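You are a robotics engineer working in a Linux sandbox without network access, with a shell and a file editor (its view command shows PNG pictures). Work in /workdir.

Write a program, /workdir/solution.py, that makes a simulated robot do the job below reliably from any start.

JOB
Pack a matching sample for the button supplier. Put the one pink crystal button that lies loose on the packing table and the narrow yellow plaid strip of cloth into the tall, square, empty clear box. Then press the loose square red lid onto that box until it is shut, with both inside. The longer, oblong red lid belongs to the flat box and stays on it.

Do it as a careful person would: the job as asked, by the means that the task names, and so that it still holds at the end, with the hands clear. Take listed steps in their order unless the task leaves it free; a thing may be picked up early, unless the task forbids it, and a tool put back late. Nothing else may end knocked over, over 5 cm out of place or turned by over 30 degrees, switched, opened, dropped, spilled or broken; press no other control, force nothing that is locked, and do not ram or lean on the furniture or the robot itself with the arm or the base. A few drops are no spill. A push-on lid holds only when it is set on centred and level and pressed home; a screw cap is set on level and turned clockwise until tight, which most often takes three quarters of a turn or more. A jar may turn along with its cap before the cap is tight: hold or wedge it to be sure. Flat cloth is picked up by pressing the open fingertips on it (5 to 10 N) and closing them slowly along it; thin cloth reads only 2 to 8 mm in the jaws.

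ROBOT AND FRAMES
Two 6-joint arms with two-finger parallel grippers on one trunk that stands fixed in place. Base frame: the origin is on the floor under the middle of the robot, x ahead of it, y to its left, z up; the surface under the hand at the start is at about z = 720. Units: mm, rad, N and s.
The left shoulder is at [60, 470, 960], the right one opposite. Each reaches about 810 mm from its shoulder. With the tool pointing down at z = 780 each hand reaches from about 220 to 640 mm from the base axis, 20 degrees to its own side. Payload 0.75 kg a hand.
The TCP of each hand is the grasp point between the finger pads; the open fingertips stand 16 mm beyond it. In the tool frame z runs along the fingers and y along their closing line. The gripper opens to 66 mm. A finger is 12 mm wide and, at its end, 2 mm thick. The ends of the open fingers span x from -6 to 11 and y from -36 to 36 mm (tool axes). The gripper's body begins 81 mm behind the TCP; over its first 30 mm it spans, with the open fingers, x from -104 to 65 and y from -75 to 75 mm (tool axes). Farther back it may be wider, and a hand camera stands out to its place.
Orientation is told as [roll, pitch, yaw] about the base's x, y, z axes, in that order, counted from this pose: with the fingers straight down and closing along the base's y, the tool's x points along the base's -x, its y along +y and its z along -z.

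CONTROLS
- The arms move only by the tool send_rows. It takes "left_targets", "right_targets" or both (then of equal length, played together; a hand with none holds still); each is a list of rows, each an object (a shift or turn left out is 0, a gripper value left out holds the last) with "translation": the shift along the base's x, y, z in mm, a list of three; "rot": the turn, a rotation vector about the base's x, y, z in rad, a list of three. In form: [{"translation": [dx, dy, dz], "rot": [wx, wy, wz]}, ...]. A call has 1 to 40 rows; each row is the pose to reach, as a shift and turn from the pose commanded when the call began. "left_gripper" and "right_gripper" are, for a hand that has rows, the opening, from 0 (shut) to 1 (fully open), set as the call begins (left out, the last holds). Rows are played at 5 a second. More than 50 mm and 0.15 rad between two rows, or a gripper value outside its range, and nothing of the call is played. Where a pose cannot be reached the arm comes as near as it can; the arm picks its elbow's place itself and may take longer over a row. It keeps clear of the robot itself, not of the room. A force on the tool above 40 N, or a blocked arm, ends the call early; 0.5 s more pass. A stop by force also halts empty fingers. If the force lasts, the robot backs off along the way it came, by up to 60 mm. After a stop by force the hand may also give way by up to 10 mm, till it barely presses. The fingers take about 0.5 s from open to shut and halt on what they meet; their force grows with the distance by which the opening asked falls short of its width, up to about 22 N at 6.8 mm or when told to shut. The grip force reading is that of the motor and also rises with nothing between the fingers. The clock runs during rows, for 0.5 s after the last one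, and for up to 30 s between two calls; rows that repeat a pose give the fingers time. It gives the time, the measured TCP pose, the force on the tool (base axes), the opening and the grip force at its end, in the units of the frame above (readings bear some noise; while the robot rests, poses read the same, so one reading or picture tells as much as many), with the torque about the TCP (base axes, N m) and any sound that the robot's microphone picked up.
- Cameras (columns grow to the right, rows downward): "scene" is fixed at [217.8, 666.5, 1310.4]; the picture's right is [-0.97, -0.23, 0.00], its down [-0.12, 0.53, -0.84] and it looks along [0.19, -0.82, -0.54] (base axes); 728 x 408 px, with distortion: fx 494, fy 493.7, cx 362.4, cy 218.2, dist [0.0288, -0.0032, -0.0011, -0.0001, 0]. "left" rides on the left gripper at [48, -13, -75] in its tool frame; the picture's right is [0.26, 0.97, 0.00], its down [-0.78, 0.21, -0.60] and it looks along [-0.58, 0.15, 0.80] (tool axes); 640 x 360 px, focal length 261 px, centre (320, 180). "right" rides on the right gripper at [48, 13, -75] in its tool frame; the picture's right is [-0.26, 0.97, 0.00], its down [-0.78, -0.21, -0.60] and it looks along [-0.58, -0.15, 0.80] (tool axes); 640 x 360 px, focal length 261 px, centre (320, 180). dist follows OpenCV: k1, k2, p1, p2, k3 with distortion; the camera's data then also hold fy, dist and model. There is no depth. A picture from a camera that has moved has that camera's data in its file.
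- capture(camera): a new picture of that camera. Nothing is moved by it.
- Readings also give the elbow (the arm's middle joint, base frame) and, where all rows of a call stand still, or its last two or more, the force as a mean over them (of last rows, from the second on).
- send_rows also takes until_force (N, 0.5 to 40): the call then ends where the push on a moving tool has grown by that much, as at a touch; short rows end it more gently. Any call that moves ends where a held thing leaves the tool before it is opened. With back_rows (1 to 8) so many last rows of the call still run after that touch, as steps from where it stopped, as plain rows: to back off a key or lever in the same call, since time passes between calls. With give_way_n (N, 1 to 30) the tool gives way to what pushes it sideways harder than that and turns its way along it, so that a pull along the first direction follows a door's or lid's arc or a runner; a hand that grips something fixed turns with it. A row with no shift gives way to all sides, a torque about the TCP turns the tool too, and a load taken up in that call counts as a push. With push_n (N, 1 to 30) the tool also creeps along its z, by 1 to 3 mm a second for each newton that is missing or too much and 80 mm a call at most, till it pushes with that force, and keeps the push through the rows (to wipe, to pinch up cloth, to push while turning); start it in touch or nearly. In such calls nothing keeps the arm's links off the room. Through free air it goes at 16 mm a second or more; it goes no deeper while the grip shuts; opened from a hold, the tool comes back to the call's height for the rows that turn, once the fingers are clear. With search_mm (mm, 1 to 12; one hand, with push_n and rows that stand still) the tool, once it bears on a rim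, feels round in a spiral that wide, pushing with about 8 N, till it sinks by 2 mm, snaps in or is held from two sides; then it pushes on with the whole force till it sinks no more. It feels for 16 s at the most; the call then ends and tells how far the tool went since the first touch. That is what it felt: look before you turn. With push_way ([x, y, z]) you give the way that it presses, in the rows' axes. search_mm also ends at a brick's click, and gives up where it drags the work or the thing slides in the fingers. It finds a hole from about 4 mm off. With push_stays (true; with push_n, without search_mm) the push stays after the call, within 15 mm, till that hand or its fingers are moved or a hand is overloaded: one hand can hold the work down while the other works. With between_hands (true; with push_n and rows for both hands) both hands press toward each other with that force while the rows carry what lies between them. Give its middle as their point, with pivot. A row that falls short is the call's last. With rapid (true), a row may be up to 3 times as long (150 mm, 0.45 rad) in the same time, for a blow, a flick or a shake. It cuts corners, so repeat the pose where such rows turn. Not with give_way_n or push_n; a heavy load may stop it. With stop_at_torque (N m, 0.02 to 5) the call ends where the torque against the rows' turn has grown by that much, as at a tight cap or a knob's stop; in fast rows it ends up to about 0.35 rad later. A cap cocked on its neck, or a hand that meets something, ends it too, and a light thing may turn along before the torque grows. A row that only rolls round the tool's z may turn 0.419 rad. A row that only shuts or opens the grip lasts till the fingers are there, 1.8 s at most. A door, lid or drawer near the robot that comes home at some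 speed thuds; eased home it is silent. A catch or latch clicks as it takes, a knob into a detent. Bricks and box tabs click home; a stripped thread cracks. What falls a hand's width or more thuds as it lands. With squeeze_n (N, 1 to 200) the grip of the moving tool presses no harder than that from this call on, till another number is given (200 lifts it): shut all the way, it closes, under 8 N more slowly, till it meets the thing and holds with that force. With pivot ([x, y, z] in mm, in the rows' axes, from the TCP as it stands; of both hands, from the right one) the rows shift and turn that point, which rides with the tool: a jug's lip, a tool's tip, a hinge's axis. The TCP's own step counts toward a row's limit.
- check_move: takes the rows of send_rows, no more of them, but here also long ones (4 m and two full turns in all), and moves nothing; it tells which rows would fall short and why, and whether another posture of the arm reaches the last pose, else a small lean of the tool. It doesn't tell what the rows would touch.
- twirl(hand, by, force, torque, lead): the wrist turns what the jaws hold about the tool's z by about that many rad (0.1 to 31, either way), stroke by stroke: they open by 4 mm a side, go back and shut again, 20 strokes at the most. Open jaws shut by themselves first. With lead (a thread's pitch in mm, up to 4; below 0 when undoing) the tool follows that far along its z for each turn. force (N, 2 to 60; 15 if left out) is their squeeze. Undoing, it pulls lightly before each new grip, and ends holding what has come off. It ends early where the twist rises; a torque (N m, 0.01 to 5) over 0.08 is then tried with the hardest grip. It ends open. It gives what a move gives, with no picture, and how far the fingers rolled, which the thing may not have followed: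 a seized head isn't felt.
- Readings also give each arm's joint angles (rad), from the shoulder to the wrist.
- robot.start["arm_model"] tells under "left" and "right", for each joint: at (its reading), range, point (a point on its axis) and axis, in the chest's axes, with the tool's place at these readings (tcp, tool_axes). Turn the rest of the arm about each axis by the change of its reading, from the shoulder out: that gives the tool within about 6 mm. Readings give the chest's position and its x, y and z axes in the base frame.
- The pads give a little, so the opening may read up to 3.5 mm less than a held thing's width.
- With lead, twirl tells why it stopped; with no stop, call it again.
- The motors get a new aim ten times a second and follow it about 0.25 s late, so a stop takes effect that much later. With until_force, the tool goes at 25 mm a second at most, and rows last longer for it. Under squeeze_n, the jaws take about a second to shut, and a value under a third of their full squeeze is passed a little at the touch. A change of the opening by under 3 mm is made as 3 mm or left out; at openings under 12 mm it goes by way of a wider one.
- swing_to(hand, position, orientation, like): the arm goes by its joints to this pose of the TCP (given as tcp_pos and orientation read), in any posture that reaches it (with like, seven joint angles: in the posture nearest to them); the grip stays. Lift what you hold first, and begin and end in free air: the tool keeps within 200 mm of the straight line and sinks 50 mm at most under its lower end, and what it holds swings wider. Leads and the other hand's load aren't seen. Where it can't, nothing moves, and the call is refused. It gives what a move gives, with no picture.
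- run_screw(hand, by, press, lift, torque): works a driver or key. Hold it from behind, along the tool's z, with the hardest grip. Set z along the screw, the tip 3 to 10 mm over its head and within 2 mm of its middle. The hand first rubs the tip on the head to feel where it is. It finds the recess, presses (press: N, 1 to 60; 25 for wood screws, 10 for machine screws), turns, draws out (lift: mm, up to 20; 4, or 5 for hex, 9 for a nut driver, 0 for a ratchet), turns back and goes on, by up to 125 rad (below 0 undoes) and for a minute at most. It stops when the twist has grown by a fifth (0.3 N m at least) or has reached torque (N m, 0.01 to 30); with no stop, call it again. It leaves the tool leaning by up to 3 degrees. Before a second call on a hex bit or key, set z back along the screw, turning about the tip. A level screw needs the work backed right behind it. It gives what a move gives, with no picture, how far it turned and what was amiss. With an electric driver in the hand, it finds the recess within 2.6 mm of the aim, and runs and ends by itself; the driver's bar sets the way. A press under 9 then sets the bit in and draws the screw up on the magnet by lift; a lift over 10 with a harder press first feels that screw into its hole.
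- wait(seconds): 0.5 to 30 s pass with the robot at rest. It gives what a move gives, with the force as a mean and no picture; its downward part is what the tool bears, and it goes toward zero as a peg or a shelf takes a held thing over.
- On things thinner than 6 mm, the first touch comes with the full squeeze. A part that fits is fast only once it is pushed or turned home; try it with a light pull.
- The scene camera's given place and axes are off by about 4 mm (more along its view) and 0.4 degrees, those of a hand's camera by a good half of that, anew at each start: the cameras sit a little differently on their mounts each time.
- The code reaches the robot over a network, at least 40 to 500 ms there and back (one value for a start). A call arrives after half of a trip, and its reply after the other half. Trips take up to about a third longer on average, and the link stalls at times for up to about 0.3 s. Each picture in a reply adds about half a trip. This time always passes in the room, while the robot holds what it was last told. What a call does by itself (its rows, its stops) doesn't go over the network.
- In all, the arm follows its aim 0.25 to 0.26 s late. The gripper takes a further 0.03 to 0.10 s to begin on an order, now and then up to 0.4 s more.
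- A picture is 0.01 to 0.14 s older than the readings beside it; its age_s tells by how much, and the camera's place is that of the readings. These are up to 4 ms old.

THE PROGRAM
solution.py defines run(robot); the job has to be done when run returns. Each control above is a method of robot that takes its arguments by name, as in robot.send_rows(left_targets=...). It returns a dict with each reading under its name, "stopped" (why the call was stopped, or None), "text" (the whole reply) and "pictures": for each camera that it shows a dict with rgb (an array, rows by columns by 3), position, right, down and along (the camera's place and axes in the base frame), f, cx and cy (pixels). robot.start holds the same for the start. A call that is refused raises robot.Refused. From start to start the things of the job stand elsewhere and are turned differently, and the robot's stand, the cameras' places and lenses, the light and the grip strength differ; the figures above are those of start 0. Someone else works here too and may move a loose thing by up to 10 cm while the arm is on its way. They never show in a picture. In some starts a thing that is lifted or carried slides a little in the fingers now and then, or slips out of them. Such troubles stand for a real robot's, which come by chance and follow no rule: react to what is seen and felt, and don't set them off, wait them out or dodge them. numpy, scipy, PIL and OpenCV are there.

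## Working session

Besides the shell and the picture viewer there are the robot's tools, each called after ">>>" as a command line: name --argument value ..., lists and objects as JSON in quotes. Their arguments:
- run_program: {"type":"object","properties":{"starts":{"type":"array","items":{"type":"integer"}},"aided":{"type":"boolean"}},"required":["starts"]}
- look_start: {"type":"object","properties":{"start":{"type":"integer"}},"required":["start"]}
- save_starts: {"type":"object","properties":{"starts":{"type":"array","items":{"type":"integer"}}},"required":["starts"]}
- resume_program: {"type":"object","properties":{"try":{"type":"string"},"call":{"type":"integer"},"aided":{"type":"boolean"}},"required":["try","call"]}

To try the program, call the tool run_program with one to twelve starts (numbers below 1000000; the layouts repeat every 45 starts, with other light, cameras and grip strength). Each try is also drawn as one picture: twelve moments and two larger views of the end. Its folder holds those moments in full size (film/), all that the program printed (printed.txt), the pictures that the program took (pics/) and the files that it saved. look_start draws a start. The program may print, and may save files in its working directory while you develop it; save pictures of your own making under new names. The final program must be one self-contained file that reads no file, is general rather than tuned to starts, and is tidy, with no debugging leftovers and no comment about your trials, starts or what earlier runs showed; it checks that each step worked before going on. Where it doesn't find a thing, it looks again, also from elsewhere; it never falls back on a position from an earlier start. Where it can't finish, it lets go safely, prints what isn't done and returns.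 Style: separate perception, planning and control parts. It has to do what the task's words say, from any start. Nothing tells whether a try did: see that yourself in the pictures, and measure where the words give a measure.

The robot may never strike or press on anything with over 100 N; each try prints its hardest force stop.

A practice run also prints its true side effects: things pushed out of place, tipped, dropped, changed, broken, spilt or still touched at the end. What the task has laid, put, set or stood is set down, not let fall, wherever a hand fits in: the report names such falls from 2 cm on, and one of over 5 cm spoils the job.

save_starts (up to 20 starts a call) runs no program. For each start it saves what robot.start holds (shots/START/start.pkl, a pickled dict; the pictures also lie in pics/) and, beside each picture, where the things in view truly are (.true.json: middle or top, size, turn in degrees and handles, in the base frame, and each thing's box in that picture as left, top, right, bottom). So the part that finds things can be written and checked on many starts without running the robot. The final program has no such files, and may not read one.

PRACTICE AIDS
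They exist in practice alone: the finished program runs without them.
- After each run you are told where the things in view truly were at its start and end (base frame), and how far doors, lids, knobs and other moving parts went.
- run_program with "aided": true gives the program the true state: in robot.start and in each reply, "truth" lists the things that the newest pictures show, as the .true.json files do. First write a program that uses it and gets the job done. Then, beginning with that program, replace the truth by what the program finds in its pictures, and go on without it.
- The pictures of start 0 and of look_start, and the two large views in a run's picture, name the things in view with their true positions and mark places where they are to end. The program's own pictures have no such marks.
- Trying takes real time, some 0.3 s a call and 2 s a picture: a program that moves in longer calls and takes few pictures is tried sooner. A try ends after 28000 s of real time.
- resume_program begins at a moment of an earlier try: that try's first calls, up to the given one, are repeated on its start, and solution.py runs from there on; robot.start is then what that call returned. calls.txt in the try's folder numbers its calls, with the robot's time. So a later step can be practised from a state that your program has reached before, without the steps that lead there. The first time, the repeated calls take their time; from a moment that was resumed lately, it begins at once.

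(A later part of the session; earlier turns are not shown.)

```bash
cd /workdir; sed -n 328,450p src/e_job.py; echo ......; sed -n 158,182p src/b_see.py
```

```text
        arm, expected = self.arms[side], self.points_of(name).mean(axis=0)
        self.make_way(side)
        self.travel(side, backed_off(grasp, 45), opening=32 if load is BUTTON else 30)
        picture, _ = self.observe(side)
        camera = self.world.camera(picture)
        if load is BUTTON:
            button = find_button(picture, camera, expected)
            if button is None or np.linalg.norm(button - expected) > 12:
                raise Mishap("the button is no longer where it was")
            grasp = shift(*(button - expected)) @ grasp
        else:
            line = transform(invert(camera) @ grasp, [[(0, y, 0) for y in np.linspace(-10, 10, 9)]])
            if sample(picture.is_plain, picture.project(line)).mean() > 0.3:
                raise Mishap("the strip is no longer where it was")
        arm.approach(grasp, (24, 10))
        arm.touch_down(grasp, 3 if load is BUTTON else 7)
        for opening in (20, 0) if load is BUTTON else (22, 14, 0):
            arm.grip(opening)
        self.held = side, load
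        self.check_hold()
        arm.withdraw(35)
        self.check_hold()

    def deposit(self):
        """Carries the held thing over the box, lowers it to the floor and lets go."""
        side, load = self.held
        arm, watcher = self.arms[side], other_side(side)
        box = self.watch_box(watcher)
        for _ in range(TRIES):
            inside = self.planner.release_pose(side, box, arm.pose(), 14 if load is BUTTON else 21)
            if inside is None:
                self.set_down()
                raise Mishap("the box is out of this hand's reach")
            above = self.planner.eased(side, placed_at(inside, [*inside[:2, 3], load.carry_height]))
            self.travel(side, above, load.carry_height, pace=22)
            self.check_hold()
            if not self.sees_box(watcher):
                raise Mishap("the box is no longer where it was")
            if flat_distance(box, self.box_pose()) < 4:
                break
            box = self.box_pose()
        else:
            raise Mishap("the box does not stand still")
        self.expect_box(box)
        arm.move(self.planner.eased(side, placed_at(inside, [*inside[:2, 3], TABLE + BOX_HEIGHT + 8])), pace=12)
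        arm.approach(inside, (50, 14, 0))
        arm.grip(26 if load is BUTTON else 34)
        self.held, self.loose[load.name] = None, box[:3, 3] if load is BUTTON else Strip(box[:3, 3], np.empty((0, 3)), None)
        arm.move(backed_off(inside, 75), self.planner.eased(side, placed_at(inside, [*inside[:2, 3], TRAVEL_HEIGHT])), pace=12)
        self.watch_box(watcher)

    def pack(self, load):
        if self.held is None:
            self.seek(load.name)
            if not self.is_in_box(load.name):
                self.pick(load)
        if self.held is not None:
            self.deposit()
            self.seek(load.name)
        if not self.is_in_box(load.name):
            raise Mishap(f"the {load.name} does not lie in the box")
        self.packed.add(load.name)

    # ---- the lid

    def pick_lid(self):
        self.locate("lid", "right")
        side = self.planner.nearer_side(self.world.pose("lid")[:3, 3] - [0, 150, 0])
        self.position_box(side, LID_RANGE, np.empty((0, 3)))
        self.locate("lid", side)
        grip = self.planner.lid_grip(side, self.world.pose("lid"), self.box_pose(), 33)
        if grip is None:
            raise Trouble("the lid cannot be grasped where it lies")
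        arm = self.arms[side]
        self.watch_box(other_side(side))
        self.travel(side, backed_off(self.world.pose("lid") @ grip, 50), opening=33)
        self.observe(side)
        grasp = self.world.pose("lid") @ grip
        arm.approach(grasp, (25, 9))
        arm.touch_down(grasp, 3)
        arm.grip(0)
        self.held = side, LID
        self.world.put("lid", invert(grip), 3, 3, 3, 2, holder=side)
        self.check_hold()
        arm.withdraw(16, pace=4)
        arm.move(self.planner.eased(side, placed_at(grasp, [*grasp[:2, 3], LID.carry_height])), pace=10)
        self.check_hold()

    def measure_held_lid(self, side):
        """Measures the lid in the fingers, where it may have slid, and the box beneath it."""
        self.world.put("lid", self.world.pose("lid"), 4, 3, 4, 4, holder=side)
        self.observe(side)
        picture, seen = self.observe(other_side(side))
        if "lid" not in seen:
            self.world.put("lid", self.world.pose("lid"), 10, 8, 10, 10, holder=side)
            if not self.world.track(picture, "lid"):
                raise Mishap("the lid cannot be seen in the fingers")
        if not self.shows_box(picture, seen):
            raise Mishap("the box is no longer where it was")
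        return self.box_pose()

    def set_lid_on(self):
        side = self.held[0]
        arm = self.arms[side]
        box = self.watch_box(other_side(side))
        for attempt in range(TRIES):
            path = self.planner.lid_path(side, box, self.world.pose("lid"))
            if path is None:
                self.set_down()
                raise Mishap("the box is out of reach for the lid")
            if attempt and np.abs(step_between(arm.pose(), path[0]) / np.repeat([8, 0.08], 3)).max() < 1:
                break
            self.travel(side, path[0], LID.carry_height, pace=16)
            self.check_hold()
            box = self.measure_held_lid(side)
        else:
            raise Mishap("the lid does not come to rest over the box")
        arm.move(shift(z=10) @ path[1], pace=5)
        arm.move(path[1], pace=4)
        self.check_hold()
        self.expect_box(box)
        arm.move(*path[2:], pace=3, touching=True)
        self.check_hold()
......
    drop = np.where(blind[:, 2:-2], 0, drop)
    steps, before, peak, after = steps[3:-3], drop[:, :-2], drop[:, 1:-1], drop[:, 2:]
    is_peak = (peak > 0.5 * shape.contrast) & (peak >= np.maximum(before, after)) & (np.minimum(before, after) > 0)
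    best = np.argmax(is_peak * np.sqrt(np.abs(peak)) * np.exp(-0.5 * (steps / reach) ** 2), axis=1)
    found, before, peak, after = (table[np.arange(len(best)), best] for table in (is_peak, before, peak, after))
    offset = steps[best] + 0.25 * (before - after) / np.minimum(before - 2 * peak + after, -1e-6)
    return found & ~hidden, hidden, offset


def pixel_slopes(picture, view, points):
    """How the pixels of a shape's points move with a twist of the shape."""
    seen = transform(view, points)
    depth = np.maximum(seen[:, 2], 1.0)[:, None, None]
    by_shift = np.concatenate([np.broadcast_to(np.eye(2), (len(seen), 2, 2)), -seen[:, :2, None] / depth], axis=2)
    by_shift = by_shift * picture.focal[:, None] / depth @ view[:3, :3]
    return np.concatenate([by_shift, np.cross(points[:, None], by_shift)], axis=2)


def coarse_offset(picture, shape, view, spread, ring):
    """The shift in the picture, within the uncertainty, that lays the outline on its edges."""
    points, pixels, normals = (column[::2] for column in ring)
    slopes = pixel_slopes(picture, view, points)
    common = slopes.mean(axis=0)
    scatter = common @ spread @ common.T + np.eye(2)
    warp = np.sqrt(np.einsum("nij,jk,nik->n", slopes - common, spread, slopes - common).mean())
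```

```bash
cd /workdir; cat slips.py; cat ctx.sh ev.sh pic.py; ls runs | tail -30; ls runs/025_start7
```

```text
import pickle,glob,sys,re
exec(open('src/a_base.py').read())
np.set_printoptions(suppress=True,precision=1,linewidth=200)
for d in sorted(glob.glob('runs/'+sys.argv[1])):
    try: L=pickle.load(open(d+'/log.pkl','rb'))
    except Exception: continue
    t0={}
    for i,(k,kw,r) in enumerate(L):
        if k!='send': continue
        s='left' if 'left_targets' in kw else 'right'
        if kw.get(s+'_gripper')==0: t0[s]=(r['time_s'],r[s+'_opening'],np.array(r[s+'_tcp_pos']),r[s+'_finger_force'])
        if r['stopped'] and 'left the tool' in r['stopped']:
            n=int(re.search(r'row (\d+)',r['stopped']).group(1)); rows=kw[s+'_targets']; T=np.array([[0]*6]+[x['translation']+x['rot'] for x in rows]); D=np.diff(T,axis=0)
            pr=[x for x in L[:i] if x[0]=='send'][-1][2]
            print(d[5:],i,s[0],'row',n,'/',len(rows),'dt',round(r['time_s']-t0[s][0],1),'grip',t0[s][1],t0[s][3],'before',pr[s+'_opening'],'moved',np.array(r[s+'_tcp_pos'])-t0[s][2],'heard',r.get('heard'))
            print('    steps',[f'{np.linalg.norm(x[:3]):.0f}/{np.linalg.norm(x[3:])/DEGREE:.0f}' for x in D[:n+1]])
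#!/bin/bash
# ctx.sh RUN pattern before after [width]
f=$(ls -d /workdir/runs/$1 /workdir/runs/$1* 2>/dev/null|head -1)/events.txt
grep -B${3:-6} -A${4:-6} -m${6:-1} "$2" $f | sed -E 's/ +/ /g; s/\[ /[/g; s/ \]/]/g; s/\.0([],]| )/\1/g; s/, /,/g; s/\. / /g; s/\.\]/]/g' | cut -c1-${5:-190}
#!/bin/bash
# ev.sh RUN from to : events between call numbers, shortened
f=$(ls -d /workdir/runs/$1 /workdir/runs/$1* 2>/dev/null|head -1)/events.txt
awk -v a=${2:-0} -v b=${3:-99999} '{ if (match($0,/#[0-9]+/)) n=substr($0,RSTART+1,RLENGTH-1)+0; if (n>=a && n<=b) print }' $f | sed -E 's/ +/ /g; s/\[ /[/g; s/ \]/]/g; s/\.0([],]| )/\1/g; s/, /,/g' | cut -c1-${4:-200}
# python3 pic.py RUN scale call1 call2 ... -> v/a.png (raw pictures of these capture calls)
import sys,glob,cv2,numpy as np
def picmap(d):
    caps=[int(l.split()[0]) for l in open(d+'/calls.txt') if 'capture' in l]
    fs=sorted((f for f in glob.glob(d+'/pics/*.png') if not f.split('/')[-1].startswith('000')),key=lambda f:int(f.split('/')[-1].split('_')[0]))
    return dict(zip(caps,fs))
if __name__=='__main__':
    d=sorted(glob.glob(f'runs/{sys.argv[1]}*'))[0]; m=picmap(d); s=float(sys.argv[2]); ims=[]
    for c in sys.argv[3:]:
        im=cv2.resize(cv2.imread(m[int(c)]),(int(640*s),int(360*s)),interpolation=cv2.INTER_CUBIC); cv2.putText(im,c,(5,20),0,.6,(0,255,255),2); ims.append(im)
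    cols=max(1,min(len(ims),int(1600/(640*s)))); ims+=[ims[0]*0]*(-len(ims)%cols)
    cv2.imwrite('v/a.png',np.vstack([np.hstack(ims[i:i+cols]) for i in range(0,len(ims),cols)]))
014_start13
015_start13
016_start13
017_start13
018_start13
019_start13
020_start13
021_start0
021_start1
021_start11
021_start13
021_start37
022_start0
022_start1
022_start11
022_start37
023_start16
023_start29
023_start30
023_start38
023_start39
023_start41
023_start43
023_start6
024_start16
025_start11
025_start2
025_start30
025_start39
025_start7
calls.txt
events.txt
film
film.png
log.pkl
pics
printed.txt
solution.py
```

```bash
cd /workdir; python3 slips.py '02*'; ./ev.sh 025_start7 120 175 220
```

```text
022_start1 129 r row 16 / 23 dt 11.8 grip 10.8 32.8 before 10.8 moved [-148.5   30.4   74.3] heard None
    steps ['13/6', '10/6', '10/6', '10/6', '10/6', '10/6', '10/6', '10/7', '10/7', '10/7', '10/7', '10/7', '10/7', '10/7', '10/7', '10/7', '10/7']
023_start16 141 r row 16 / 20 dt 12.0 grip 10.9 21.9 before 10.9 moved [-106.6   45.2   75.4] heard None
    steps ['10/8', '8/7', '8/7', '8/7', '8/7', '8/7', '8/7', '8/7', '8/7', '8/7', '8/7', '8/7', '8/7', '8/7', '8/7', '8/7', '8/7']
023_start43 142 r row 20 / 20 dt 12.4 grip 11.0 24.5 before 11.0 moved [-177.9   64.9   54.7] heard None
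    steps ['12/6', '11/6', '11/6', '11/6', '11/6', '11/6', '11/6', '11/6', '11/6', '11/6', '11/6', '11/6', '11/6', '11/6', '11/6', '11/6', '11/6', '30/3', '10/0', '0/0']
025_start30 70 l row 12 / 15 dt 11.4 grip 12.2 31.7 before 12.2 moved [117.  -48.6 130.6] heard thud
    steps ['22/0', '20/0', '20/0', '20/0', '20/0', '23/8', '15/7', '15/7', '14/7', '16/7', '16/7', '16/7', '16/7']
025_start39 163 r row 19 / 20 dt 10.5 grip 10.9 32.6 before 10.9 moved [-164.6   85.2   49.3] heard None
    steps ['12/7', '10/7', '10/7', '10/7', '10/7', '10/7', '10/7', '10/7', '10/7', '10/7', '10/7', '10/7', '10/7', '10/7', '10/7', '10/7', '10/7', '10/7', '10/7', '0/0']
025_start7 152 r row 7 / 18 dt 7.2 grip 10.8 32.7 before 10.8 moved [-44.4  45.1  54.6] heard None
    steps ['11/6', '10/6', '10/6', '9/6', '10/6', '10/6', '10/6', '10/6']
 see #120 left lid:- obl:0.77/0.23/0 box:0.98/0.97/0 box[504. 149. 720.] y84 t0 T[506,143,766] y-6 t0
 mv #121 l [449.3 154.6 845.] miss [3.2 1.8 2.1] op 32.7 F [3.4,-3.7,6.2] str 508 
 see #122 left lid:- obl:- box:1.00/0.38/0
 mv #123 l [449.3 154.6 828.] miss [-0.3 -0. -0.1] op 32.7 F [3.6,-3.4,6.1] str 505 
 mv #124 l [449.3 154.6 809.] miss [-0.1 0.8 0.3] op 32.7 F [4,-3.3,6.5] str 502 
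 mv #125 l [449.3 154.6 800.] miss [-1.1 -0.4 -1.2] op 32.7 F [2.7,-2.3,5.1] str 501 
 grip l 0 -> 6.8
 mv #127 l [285.3 10.6 802.] miss [0.3 2.1 0.5] op 6.5 F [-8.3,19.2,2.3] str 510 touch
 mv #128 l [285.3 10.6 798.5] miss [0.4 0.6 4.4] op 6.5 F [-2.3,5.8,8.2] str 510 touch
 grip l 28 -> 27.5
 mv #130 l [284.9 11.9 843.3] miss [0.5 0.6 -3.9] op 27.5 F [-1.6,1.5,-8.6] str 518 
 mv #131 l [299.5 51.2 961.] miss [-1. -2.3 2.] op 65.6 F [-0.6,-2,-6] str 534 
 see #132 left lid:1.00/1.00/0 obl:1.00/1.00/0 box:0.87/0.87/0 box[339.9 8.3 720.] y85 t0 T[341,4,766] y-6 t0 lid[398.3 -177. 790.6] y1 t6.8 T[397,-180,791] y-90 t7
 mv #133 l [290. 400. 1000.] miss [-0.8 0.2 11.2] op 65.6 F [11.7,-5.5,3.7] str 355 
 mv #134 r [341.7 -206.2 984.1] miss [-2.3 -0.1 -11.1] op 65.9 F [-10.6,-11.4,-5.9] str 459 
 see #135 right lid:1.00/1.00/0 obl:1.00/1.00/0 box:1.00/0.29/1 box[340.2 8.2 719.9] y85 t0 T[341,4,766] y-6 t0 lid[398.2 -176.9 790.7] y1 t6.7 T[397,-180,791] y-90 t7
 mv #136 l [280.4 247.4 946.7] miss [-1. 3.9 -8.8] op 65.6 F [1.9,2.4,7.9] str 268 
 see #137 left lid:0.87/0.87/1 obl:0.73/0.73/2 box:0.84/0.68/2 box[339.9 8.1 719.9] y85 t0 T[341,4,766] y-6 t0 lid[398.2 -177.1 790.7] y1 t6.7 T[397,-180,791] y-90 t7
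 mv #138 r [446.5 -178.1 851.6] miss [-1.6 1.3 -1.7] op 32.9 F [-12.1,-8.6,1.8] str 477 
 see #139 right lid:1.00/0.22/0 obl:0.98/0.79/1 box:-
 mv #140 r [449.5 -177.3 826.8] miss [-0.1 -0.4 2.1] op 32.9 F [2.5,2.5,4.8] str 475 
 mv #141 r [451.4 -176.8 810.9] miss [0. 0.2 -0.1] op 32.9 F [1.4,1.7,6.4] str 474 
 mv #142 r [452.4 -176.6 807.9] miss [-1. -0.1 -0.7] op 32.9 F [-13.7,-9.2,3.2] str 475 touch
 mv #143 r [452.4 -176.6 805.9] miss [-1. -0.1 -0.2] op 32.9 F [0.6,0.3,4.9] str 474 touch
 mv #144 r [452.4 -176.6 803.9] miss [-0.7 0.2 -0.] op 32.9 F [0.4,-0.3,5.5] str 474 touch
 mv #145 r [452.4 -176.6 801.9] miss [-0.1 -0.5 0.5] op 32.9 F [1.2,0.7,8.3] str 474 touch
 mv #146 r [452.4 -176.6 799.9] miss [0.5 0. 2.6] op 33.2 F [2.4,2.8,11.2] str 474 touch
 grip r 0 -> 10.8
 mv #148 r [452.6 -177.4 818.6] miss [-1.1 -0.7 -2.8] op 10.8 F [-0.5,-1.9,-9.8] str 474 
 mv #149 r [452.4 -176.6 855.] miss [-0.1 0.1 0.6] op 10.8 F [-0.4,-1.4,-9.8] str 483 
== set_lid_on #149 t=250.5
 mv #150 l [280.5 247.2 946.7] miss [-1. -1.5 3.9] op 65.6 F [1.2,1.1,-8.9] str 268 
 see #151 left lid:0.97/0.77/1 obl:0.85/0.73/1 box:0.85/0.72/1 box[340. 8.3 719.9] y85 t0 T[341,4,766] y-6 t0 lid[397.8 -178.3 844.4] y2 t6.6 T[395,-180,845] y-90 t7
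 !! None stopped in row 7 (right hand): the held thing left the tool; the commanded pose is now the measured one
PRINT Trying again: the right hand was stopped: stopped in row 7 (right hand): the held thing left the tool; the commanded pose is now the measured one.
== recover #152 t=254.3
 grip r 26 -> 25.9
== close_box #153 t=255.5
== pick_lid #153 t=255.5
 mv #154 l [290. 400. 1000.] miss [-1.8 -4.6 -10.7] op 65.6 F [-10.9,3,-7.1] str 355 
 mv #155 r [310.6 -136.5 1040.7] miss [-0. -1.2 -2.] op 65.9 F [0.9,-1.5,-9.1] str 517 
 see #156 right lid:0.49/0.36/95 obl:0.96/0.78/3 box:0.96/0.66/4 box[340.4 8.4 719.9] y85 t0 T[341,4,766] y-6 t0
 find lid right False lid:0.68/0.68/8 lid:0.42/0.32/3 lid:0.62/0.47/4 lid:0.16/0.08/2 lid:0.43/0.26/2 
 mv #157 r [340.5 -187.7 1115.2] miss [1.9 2.3 -1.9] op 65.9 F [-12.3,-12.2,-13] str 547 
 see #158 right lid:0.14/0.09/32 obl:1.00/0.94/2 box:0.95/0.85/3 box[340.6 8.5 719.9] y85 t0 T[341,4,766] y-6 t0
 find lid right False lid:0.65/0.51/2 lid:0.69/0.69/10 lid:0.75/0.75/7 lid:0.78/0.78/13 lid:0.65/0.37/4 
 mv #159 r [290. -400. 1000.] miss [-1.3 -3.1 3.9] op 65.9 F [11.7,3.8,5.6] str 355 
 mv #160 l [284.8 12.7 1049.5] miss [-2.7 -4.6 -7.1] op 65.6 F [-10.2,20.8,-10.4] str 544 
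 see #161 left lid:- obl:1.00/1.00/0 box:0.97/0.33/2 box[340.7 8.3 719.9] y85 t0 T[341,4,766] y-6 t0
 find lid left False lid:0.75/0.74/9 lid:- lid:0.86/0.85/17 lid:0.60/0.60/7 lid:0.57/0.31/3 
 mv #162 l [290. 400. 1000.] miss [-2.1 3.1 7.] op 65.6 F [12.8,-5.2,3.7] str 355 
 mv #164 r [285.6 -170.4 955.2] miss [-5.3 2.4 -8.9] op 65.9 F [-7.9,-12,-3.6] str 435 
 see #165 right lid:0.15/0.13/31 obl:0.96/0.47/0 box:0.96/0.50/0 box[340.7 8.4 719.9] y85 t0 T[341,4,766] y-6 t0
 find lid right False lid:0.29/0.10/3 lid:0.51/0.35/2 lid:0.52/0.25/2 lid:0.51/0.26/4 lid:0.39/0.18/1 
 mv #166 r [292.9 -169.6 986.2] miss [0.1 0.3 3.1] op 65.9 F [-0.4,0.8,-8.9] str 456 
 see #167 right lid:0.16/0.14/30 obl:0.96/0.62/1 box:0.98/0.48/0 box[340.8 8.4 719.9] y85 t0 T[341,4,766] y-6 t0
 find lid right True lid:0.23/0.20/3 lid:- lid:0.81/0.49/1 lid:0.37/0.31/1 lid:0.47/0.28/2 lid:0.81/0.49/1 [373.6 -114.8 735.4]
== position_box #167 t=299.4 right
 mv #168 r [321.9 -151.8 928.4] miss [0.6 -1.1 -2.9] op 65.9 F [-6.2,-6.1,1.8] str 457 
 see #169 right lid:0.85/0.39/1 obl:0.96/0.71/4 box:1.00/0.43/1 box[341. 8.5 719.9] y85 t0 T[341,4,766] y-6 t0 lid[374.7 -114.8 734.8] y-15 t6.7 T[345,-118,764] y-132 t36
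 mv #170 l [281.5 247.2 946.4] miss [-6.1 -0.4 -9.5] op 65.6 F [2.1,2,8.5] str 268 
 see #171 left lid:0.23/0.18/15 obl:0.92/0.69/1 box:0.84/0.51/0 box[340.9 8.6 719.9] y85 t0 T[341,4,766] y-6 t0
 mv #172 r [321.1 -106.5 790.7] miss [-1.2 0.6 2.2] op 32.9 F [4.3,2.1,5.2] str 434 
 see #173 right lid:- obl:- box:0.94/0.41/1 box[341.1 8.6 719.9] y85 t0 T[341,4,766] y-6 t0
 mv #174 r [321.6 -103.6 765.8] miss [-1.2 0.5 -0.8] op 32.9 F [0.1,1.4,7.4] str 435 
 mv #175 r [321.8 -101.7 750.] miss [1.6 6.5 10.] op 32.1 F [-10,-11.1,19.4] str 436 
PRINT Trying again: the right hand met something on its way down.
== recover #175 t=315.0
 grip r 32.1 -> 32.4
```

View /workdir/runs/025_start7/film.png

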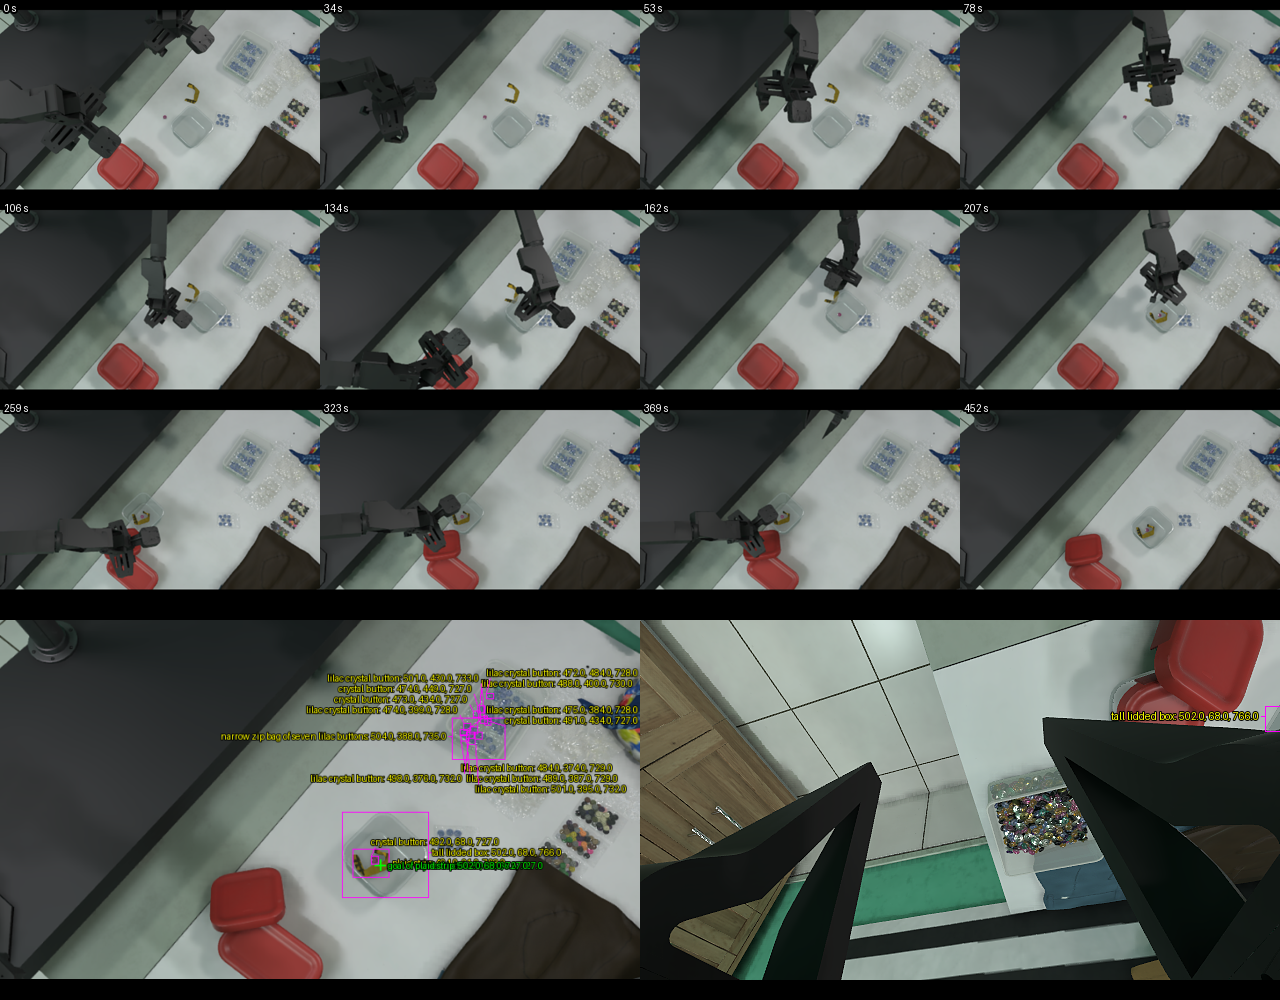

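```bash
cd /workdir; cat mkset.py ds.py rp.py sub.py; ls set
```

```text
# replays the truth-seeded runs and stores, for every picture, the camera pose and the true poses
import sys,pickle,os,glob,copy
run_dir=os.path.abspath(sys.argv[1])
log=pickle.load(open(run_dir+'/log.pkl','rb'))
exec(open(run_dir+'/solution.py').read())
from pic import picmap
PM=picmap(run_dir)
def fat(rep,i):
    rep=dict(rep); rep['pictures']={k:{**v,'rgb':cv2.imread(PM[i] if i else f'{run_dir}/pics/000_{k}.png')[...,::-1].copy()} for k,v in rep.get('pictures',{}).items()}; return rep
class Done(BaseException): pass
class Fake:
    class Refused(Exception): pass
    def __init__(s): s.i=0; s.start=fat(log[0][2],0)
    def nxt(s,kind):
        s.i+=1
        if s.i>=len(log): raise Done()
        if log[s.i][0]!=kind: _print('DIVERGED at',s.i); raise Done()
        s.last=fat(log[s.i][2],s.i); return s.last
    def send_rows(s,**k): return s.nxt('send')
    def capture(s,**k): return s.nxt('cap')
F=Fake(); OUT=[]
def rec(j,p):
    w=j.world
    OUT.append(dict(run=os.path.basename(run_dir),call=F.i,path=PM[F.i],camera=p.camera,data={k:v for k,v in F.last['pictures'][p.camera].items() if k!='rgb'},joints=p.joints,pose=w.camera(p),
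      truth=copy.deepcopy(TRUTH),fresh=set(FRESH),things={n:w._locate(n,p.joints,w.state)[0] for n in SHAPES if w.knows(n)},held=j.held and (j.held[0],j.held[1].name),shut=j.shut,packed=set(j.packed),state=dict(w.state),hands={k:a.pose() for k,a in j.arms.items()}))
wrap_method(Job,'observe',lambda j,r,c:rec(j,r[0])); wrap_method(Job,'overview',lambda j,r:rec(j,r))
os.makedirs('/tmp/rp',exist_ok=True); os.chdir('/tmp/rp')
try: run(F)
except Done: pass
os.chdir('/workdir'); os.makedirs('set',exist_ok=True); pickle.dump(OUT,open('set/'+os.path.basename(run_dir)+'.pkl','wb')); _print(run_dir,len(OUT),len(PM))
import pickle,glob,sys,time
exec(open('src/a_base.py').read()); exec(open('src/b_see.py').read())
np.set_printoptions(suppress=True,precision=2,linewidth=200)
SET=[r for f in sorted(glob.glob('set/*.pkl')) for r in pickle.load(open(f,'rb'))]
_W={}
def rgb_of(r): return cv2.imread(r['path'])[...,::-1].copy()
def white_of(r):
    k=(r['run'],r['camera'])
    if k not in _W: _W[k]=table_white(cv2.imread(f"runs/{r['run']}/pics/000_{r['camera']}.png")[...,::-1])
    return _W[k]
def pic_of(r): return Picture(r['camera'],{**r['data'],'rgb':rgb_of(r)},r['joints'],white_of(r))
def tile(ims,out,cols):
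    ims=list(ims)+[ims[0]*0]*(-len(ims)%cols)
    cv2.imwrite(out,np.vstack([np.hstack(ims[i:i+cols]) for i in range(0,len(ims),cols)]))
def box_px(r,p=None):
    p=p or pic_of(r); return p.project(transform(invert(r['pose'])@r['things']['box'],SHAPES['box'].hull))
def crop(r,im,size=300,pad=1.35):
    px=box_px(r); c=(px.max(0)+px.min(0))/2; h=(px.max(0)-px.min(0)).max()/2*pad; s=size/(2*h)
    M=np.array([[s,0,size/2-s*c[0]],[0,s,size/2-s*c[1]]]); return cv2.warpAffine(im,M,(size,size),flags=cv2.INTER_CUBIC),M
def box_views():
    out=[]
    for r in SET:
        if r['camera']=='scene' or 'box' not in r['things'] or 'box' not in r['fresh']: continue
        lid=r['things'].get('lid')
        if lid is not None and flat_distance(lid,r['things']['box'])<30 and lid[2,3]<820: continue
        c=transform(invert(r['pose']),r['things']['box'][:3,3]+[0,0,50]); u=c[:2]/c[2]*r['data']['f']
        if c[2]>80 and abs(u[0])<290 and -150<u[1]<150: out.append(r)
    return out
def draw(r,p,view,name='box',size=300,lab=''):
    im,M=crop(r,rgb_of(r)[...,::-1],size); im=np.ascontiguousarray(im)
    pts,px,n=outline(p,SHAPES[name],view,None); tol=max(1.3,0.8*p.focal[0]/np.linalg.norm(view[:3,3])); fo,hi,d=find_edges(p,SHAPES[name],px,n,int(np.ceil(2*max(1,tol/1.5))))
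    for q,a,b,c in zip(px@M[:,:2].T+M[:,2],fo,hi,d):
        col=(255,0,0) if b else (0,255,0) if a and abs(c)<tol else (0,255,255) if a else (255,0,255)
        if abs(q).max()<2000: cv2.circle(im,tuple(int(v) for v in q),1,col,-1)
    cv2.putText(im,f"{r['run'][9:]} {r['call']} {r['camera'][0]} {lab}",(3,14),0,.45,(0,160,255),2); return im
# python3 rp.py RUN call1 call2 ... : replays the run with the solution it was run with (sol.py), draws fits at the given capture calls, and pickles world snapshots
import sys,pickle,os,glob,copy
run_dir=os.path.abspath(sorted(glob.glob(f'runs/{sys.argv[1]}*'))[0]); want=[int(x) for x in sys.argv[2:] if x.isdigit()]
src=[x for x in sys.argv[2:] if x.endswith('.py')]
log=pickle.load(open(run_dir+'/log.pkl','rb'))
exec(open(src[0] if src else run_dir+'/solution.py').read()); exec(open('dbg.py').read())
from pic import picmap
PM=picmap(run_dir)
def fat(rep,i):
    rep=dict(rep); rep['pictures']={k:{**v,'rgb':cv2.imread(PM[i] if i else f'{run_dir}/pics/000_{k}.png')[...,::-1].copy()} for k,v in rep.get('pictures',{}).items()}; return rep
class Done(BaseException): pass
class Fake:
    replay=True
    class Refused(Exception): pass
    def __init__(s): s.i=0; s.start=fat(log[0][2],0)
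    def nxt(s,kind):
        s.i+=1
        if s.i>max(want)+1 or s.i>=len(log): raise Done()
        if log[s.i][0]!=kind: print('DIVERGED at',s.i); raise Done()
        s.last=fat(log[s.i][2],s.i); return s.last
    def send_rows(s,**k): return s.nxt('send')
    def capture(s,**k): return s.nxt('cap')
F=Fake(); ims=[]; _b=World.begin
def begin(w,p):
    _b(w,p)
    if F.i in want:
        rgb=F.last['pictures'][p.camera]['rgb']; im=drawfit(p,rgb,w,[n for n in SHAPES if n!='oblong lid'],zoom=2,half=None)
        im=cv2.resize(im,(1280,720)); cv2.putText(im,str(F.i),(5,30),0,1,(0,255,255),2); ims.append(im)
World.begin=begin
os.makedirs('/tmp/rp',exist_ok=True); os.chdir('/tmp/rp')
try: run(F)
except Done: pass
os.chdir('/workdir')
if ims: tile([cv2.resize(i,(800,450),interpolation=cv2.INTER_AREA) for i in ims] if len(ims)>1 else ims,'v/rp.png',2 if len(ims)>1 else 1)
def sub(path,pairs):
    s=open(path).read()
    for a,b in pairs:
        assert s.count(a)==1,(path,a,s.count(a)); s=s.replace(a,b)
    open(path,'w').write(s)
def between(path,a,b,new):
    s=open(path).read(); i=s.index(a); j=s.index(b,i+1) if b else len(s); open(path,'w').write(s[:i]+new+s[j:])
022_start0.pkl
022_start1.pkl
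022_start11.pkl
022_start37.pkl
023_start16.pkl
023_start29.pkl
023_start30.pkl
023_start38.pkl
023_start39.pkl
023_start41.pkl
023_start43.pkl
023_start6.pkl
```

```bash
cd /workdir; python3 pic.py 025_start7 0.8 156 158 161 167
```

```text
(no output)
```

View /workdir/v/a.png

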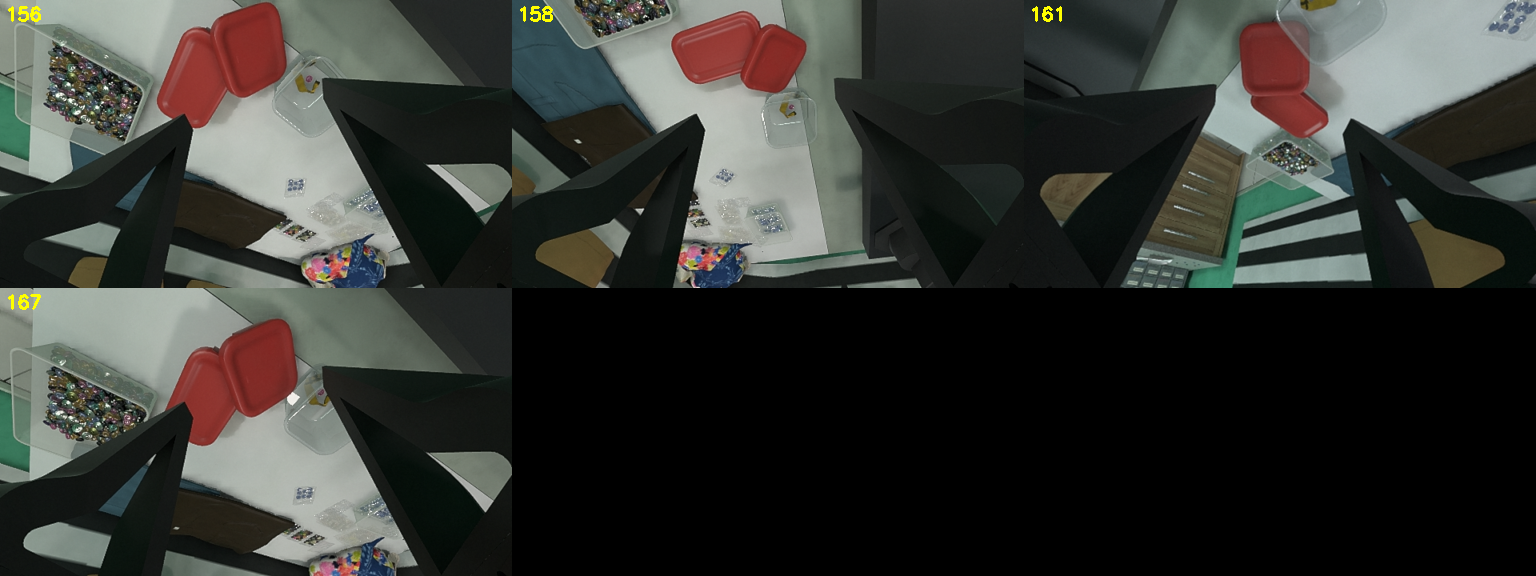

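```bash
cd /workdir; sed -i 's/fresh=set(FRESH)/fresh=set(x["name"] for x in F.last.get("truth",[]))/' mkset.py; mkdir -p set2; python3 mkset.py runs/025_start7; mv set/025_start7.pkl set2/; cat runs/024_start16/calls.txt | tail -5; ls runs/024_start16 runs/024_start16/pics; grep -n "see #1[4-9]\|find" runs/023_start16/events.txt | tail -12 | cut -c1-250
```

```text
Trying again: the right hand was stopped: stopped in row 7 (right hand): the held thing left the tool; the commanded pose is now the measured one.
Trying again: the right hand met something on its way down.
Trying again: the right hand met something on its way down.
Trying again: the lid is not in the fingers.
Not done: the lid is not shut; the lid cannot be grasped where it lies.
/workdir/runs/025_start7 70 70
151 221.9 s send_rows
152 222.8 s send_rows
153 223.6 s send_rows
154 224.4 s send_rows
155 226.0 s send_rows
runs/024_start16:
calls.txt
film
film.png
pics
printed.txt
solution.py

runs/024_start16/pics:
169_left.json
169_left.png
184:  see #151 right lid:- obl:1.00/0.82/3 box:0.68/0.46/2 box[326.  19. 720.] y37 t0.0 T[326.0, 19.0, 766.0] y-143.0 t0
187:  see #154 left lid:0.31/0.20/3 obl:0.95/0.26/0 box:0.50/0.33/11 box[326.  19. 720.] y37 t0.0 T[326.0, 19.0, 766.0] y-143.0 t0 lid[490. -31. 764.] y85 t0.0 T[490.0, -31.0, 764.0] y85.0 t143
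191:  see #157 right lid:0.12/0.06/0 obl:1.00/0.36/0 box:0.89/0.31/5 box[325.7  19.2 720.5] y37 t0.1 T[326.0, 19.0, 766.0] y-143.0 t0 lid[490. -31. 764.] y85 t0.0 T[490.0, -31.0, 764.0] y85.0 t143
196:  see #160 left lid:0.09/0.03/2 obl:0.88/0.70/1 box:0.36/0.33/6 box[326.  19. 720.] y37 t0.0 T[326.0, 19.0, 766.0] y-143.0 t0 lid[490. -31. 764.] y85 t0.0 T[490.0, -31.0, 764.0] y85.0 t143
199:  see #162 left lid:0.23/0.06/0 obl:0.89/0.71/1 box:0.35/0.32/7 box[326.  19. 720.] y37 t0.0 T[326.0, 19.0, 766.0] y-143.0 t0 lid[490. -31. 764.] y85 t0.0 T[490.0, -31.0, 764.0] y85.0 t143
201:  see #164 left lid:- obl:- box:0.72/0.21/11 box[326.  19. 720.] y37 t0.0 T[326.0, 19.0, 766.0] y-143.0 t0 lid[490. -31. 764.] y85 t0.0 T[490.0, -31.0, 764.0] y85.0 t143
211:  see #174 left lid:0.24/0.16/2 obl:1.00/0.36/1 box:0.88/0.71/9 box[412.4  56.2 720.3] y36 t0.4 T[413.0, 56.0, 766.0] y-144.0 t0 lid[491. -31. 764.] y85 t0.0 T[491.0, -31.0, 764.0] y85.0 t143
214:  see #176 left lid:0.16/0.11/3 obl:0.98/0.38/0 box:0.89/0.71/4 box[412.5  56.2 720.3] y36 t0.3 T[413.0, 56.0, 766.0] y-144.0 t0 lid[491. -31. 764.] y85 t0.0 T[491.0, -31.0, 764.0] y85.0 t143
216:  see #178 left lid:- obl:- box:1.00/0.27/0 box[413.  56. 720.] y36 t0.0 T[413.0, 56.0, 766.0] y-144.0 t0 lid[491. -31. 764.] y85 t0.0 T[491.0, -31.0, 764.0] y85.0 t143
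226:  see #188 left lid:0.11/0.07/1 obl:1.00/0.37/0 box:0.90/0.72/2 box[414.6  58.1 720.1] y36 t0.3 T[415.0, 58.0, 766.0] y-144.0 t0 lid[491. -31. 764.] y85 t0.0 T[491.0, -31.0, 764.0] y85.0 t143
229:  see #190 left lid:0.19/0.13/4 obl:0.98/0.35/0 box:0.90/0.72/1 box[414.8  58.1 720. ] y36 t0.2 T[415.0, 58.0, 766.0] y-144.0 t0 lid[491. -31. 764.] y85 t0.0 T[491.0, -31.0, 764.0] y85.0 t143
231:  see #192 left lid:0.38/0.07/2 obl:- box:1.00/0.24/1 box[415.  58. 720.] y36 t0.0 T[415.0, 58.0, 766.0] y-144.0 t0 lid[491. -31. 764.] y85 t0.0 T[491.0, -31.0, 764.0] y85.0 t143
```

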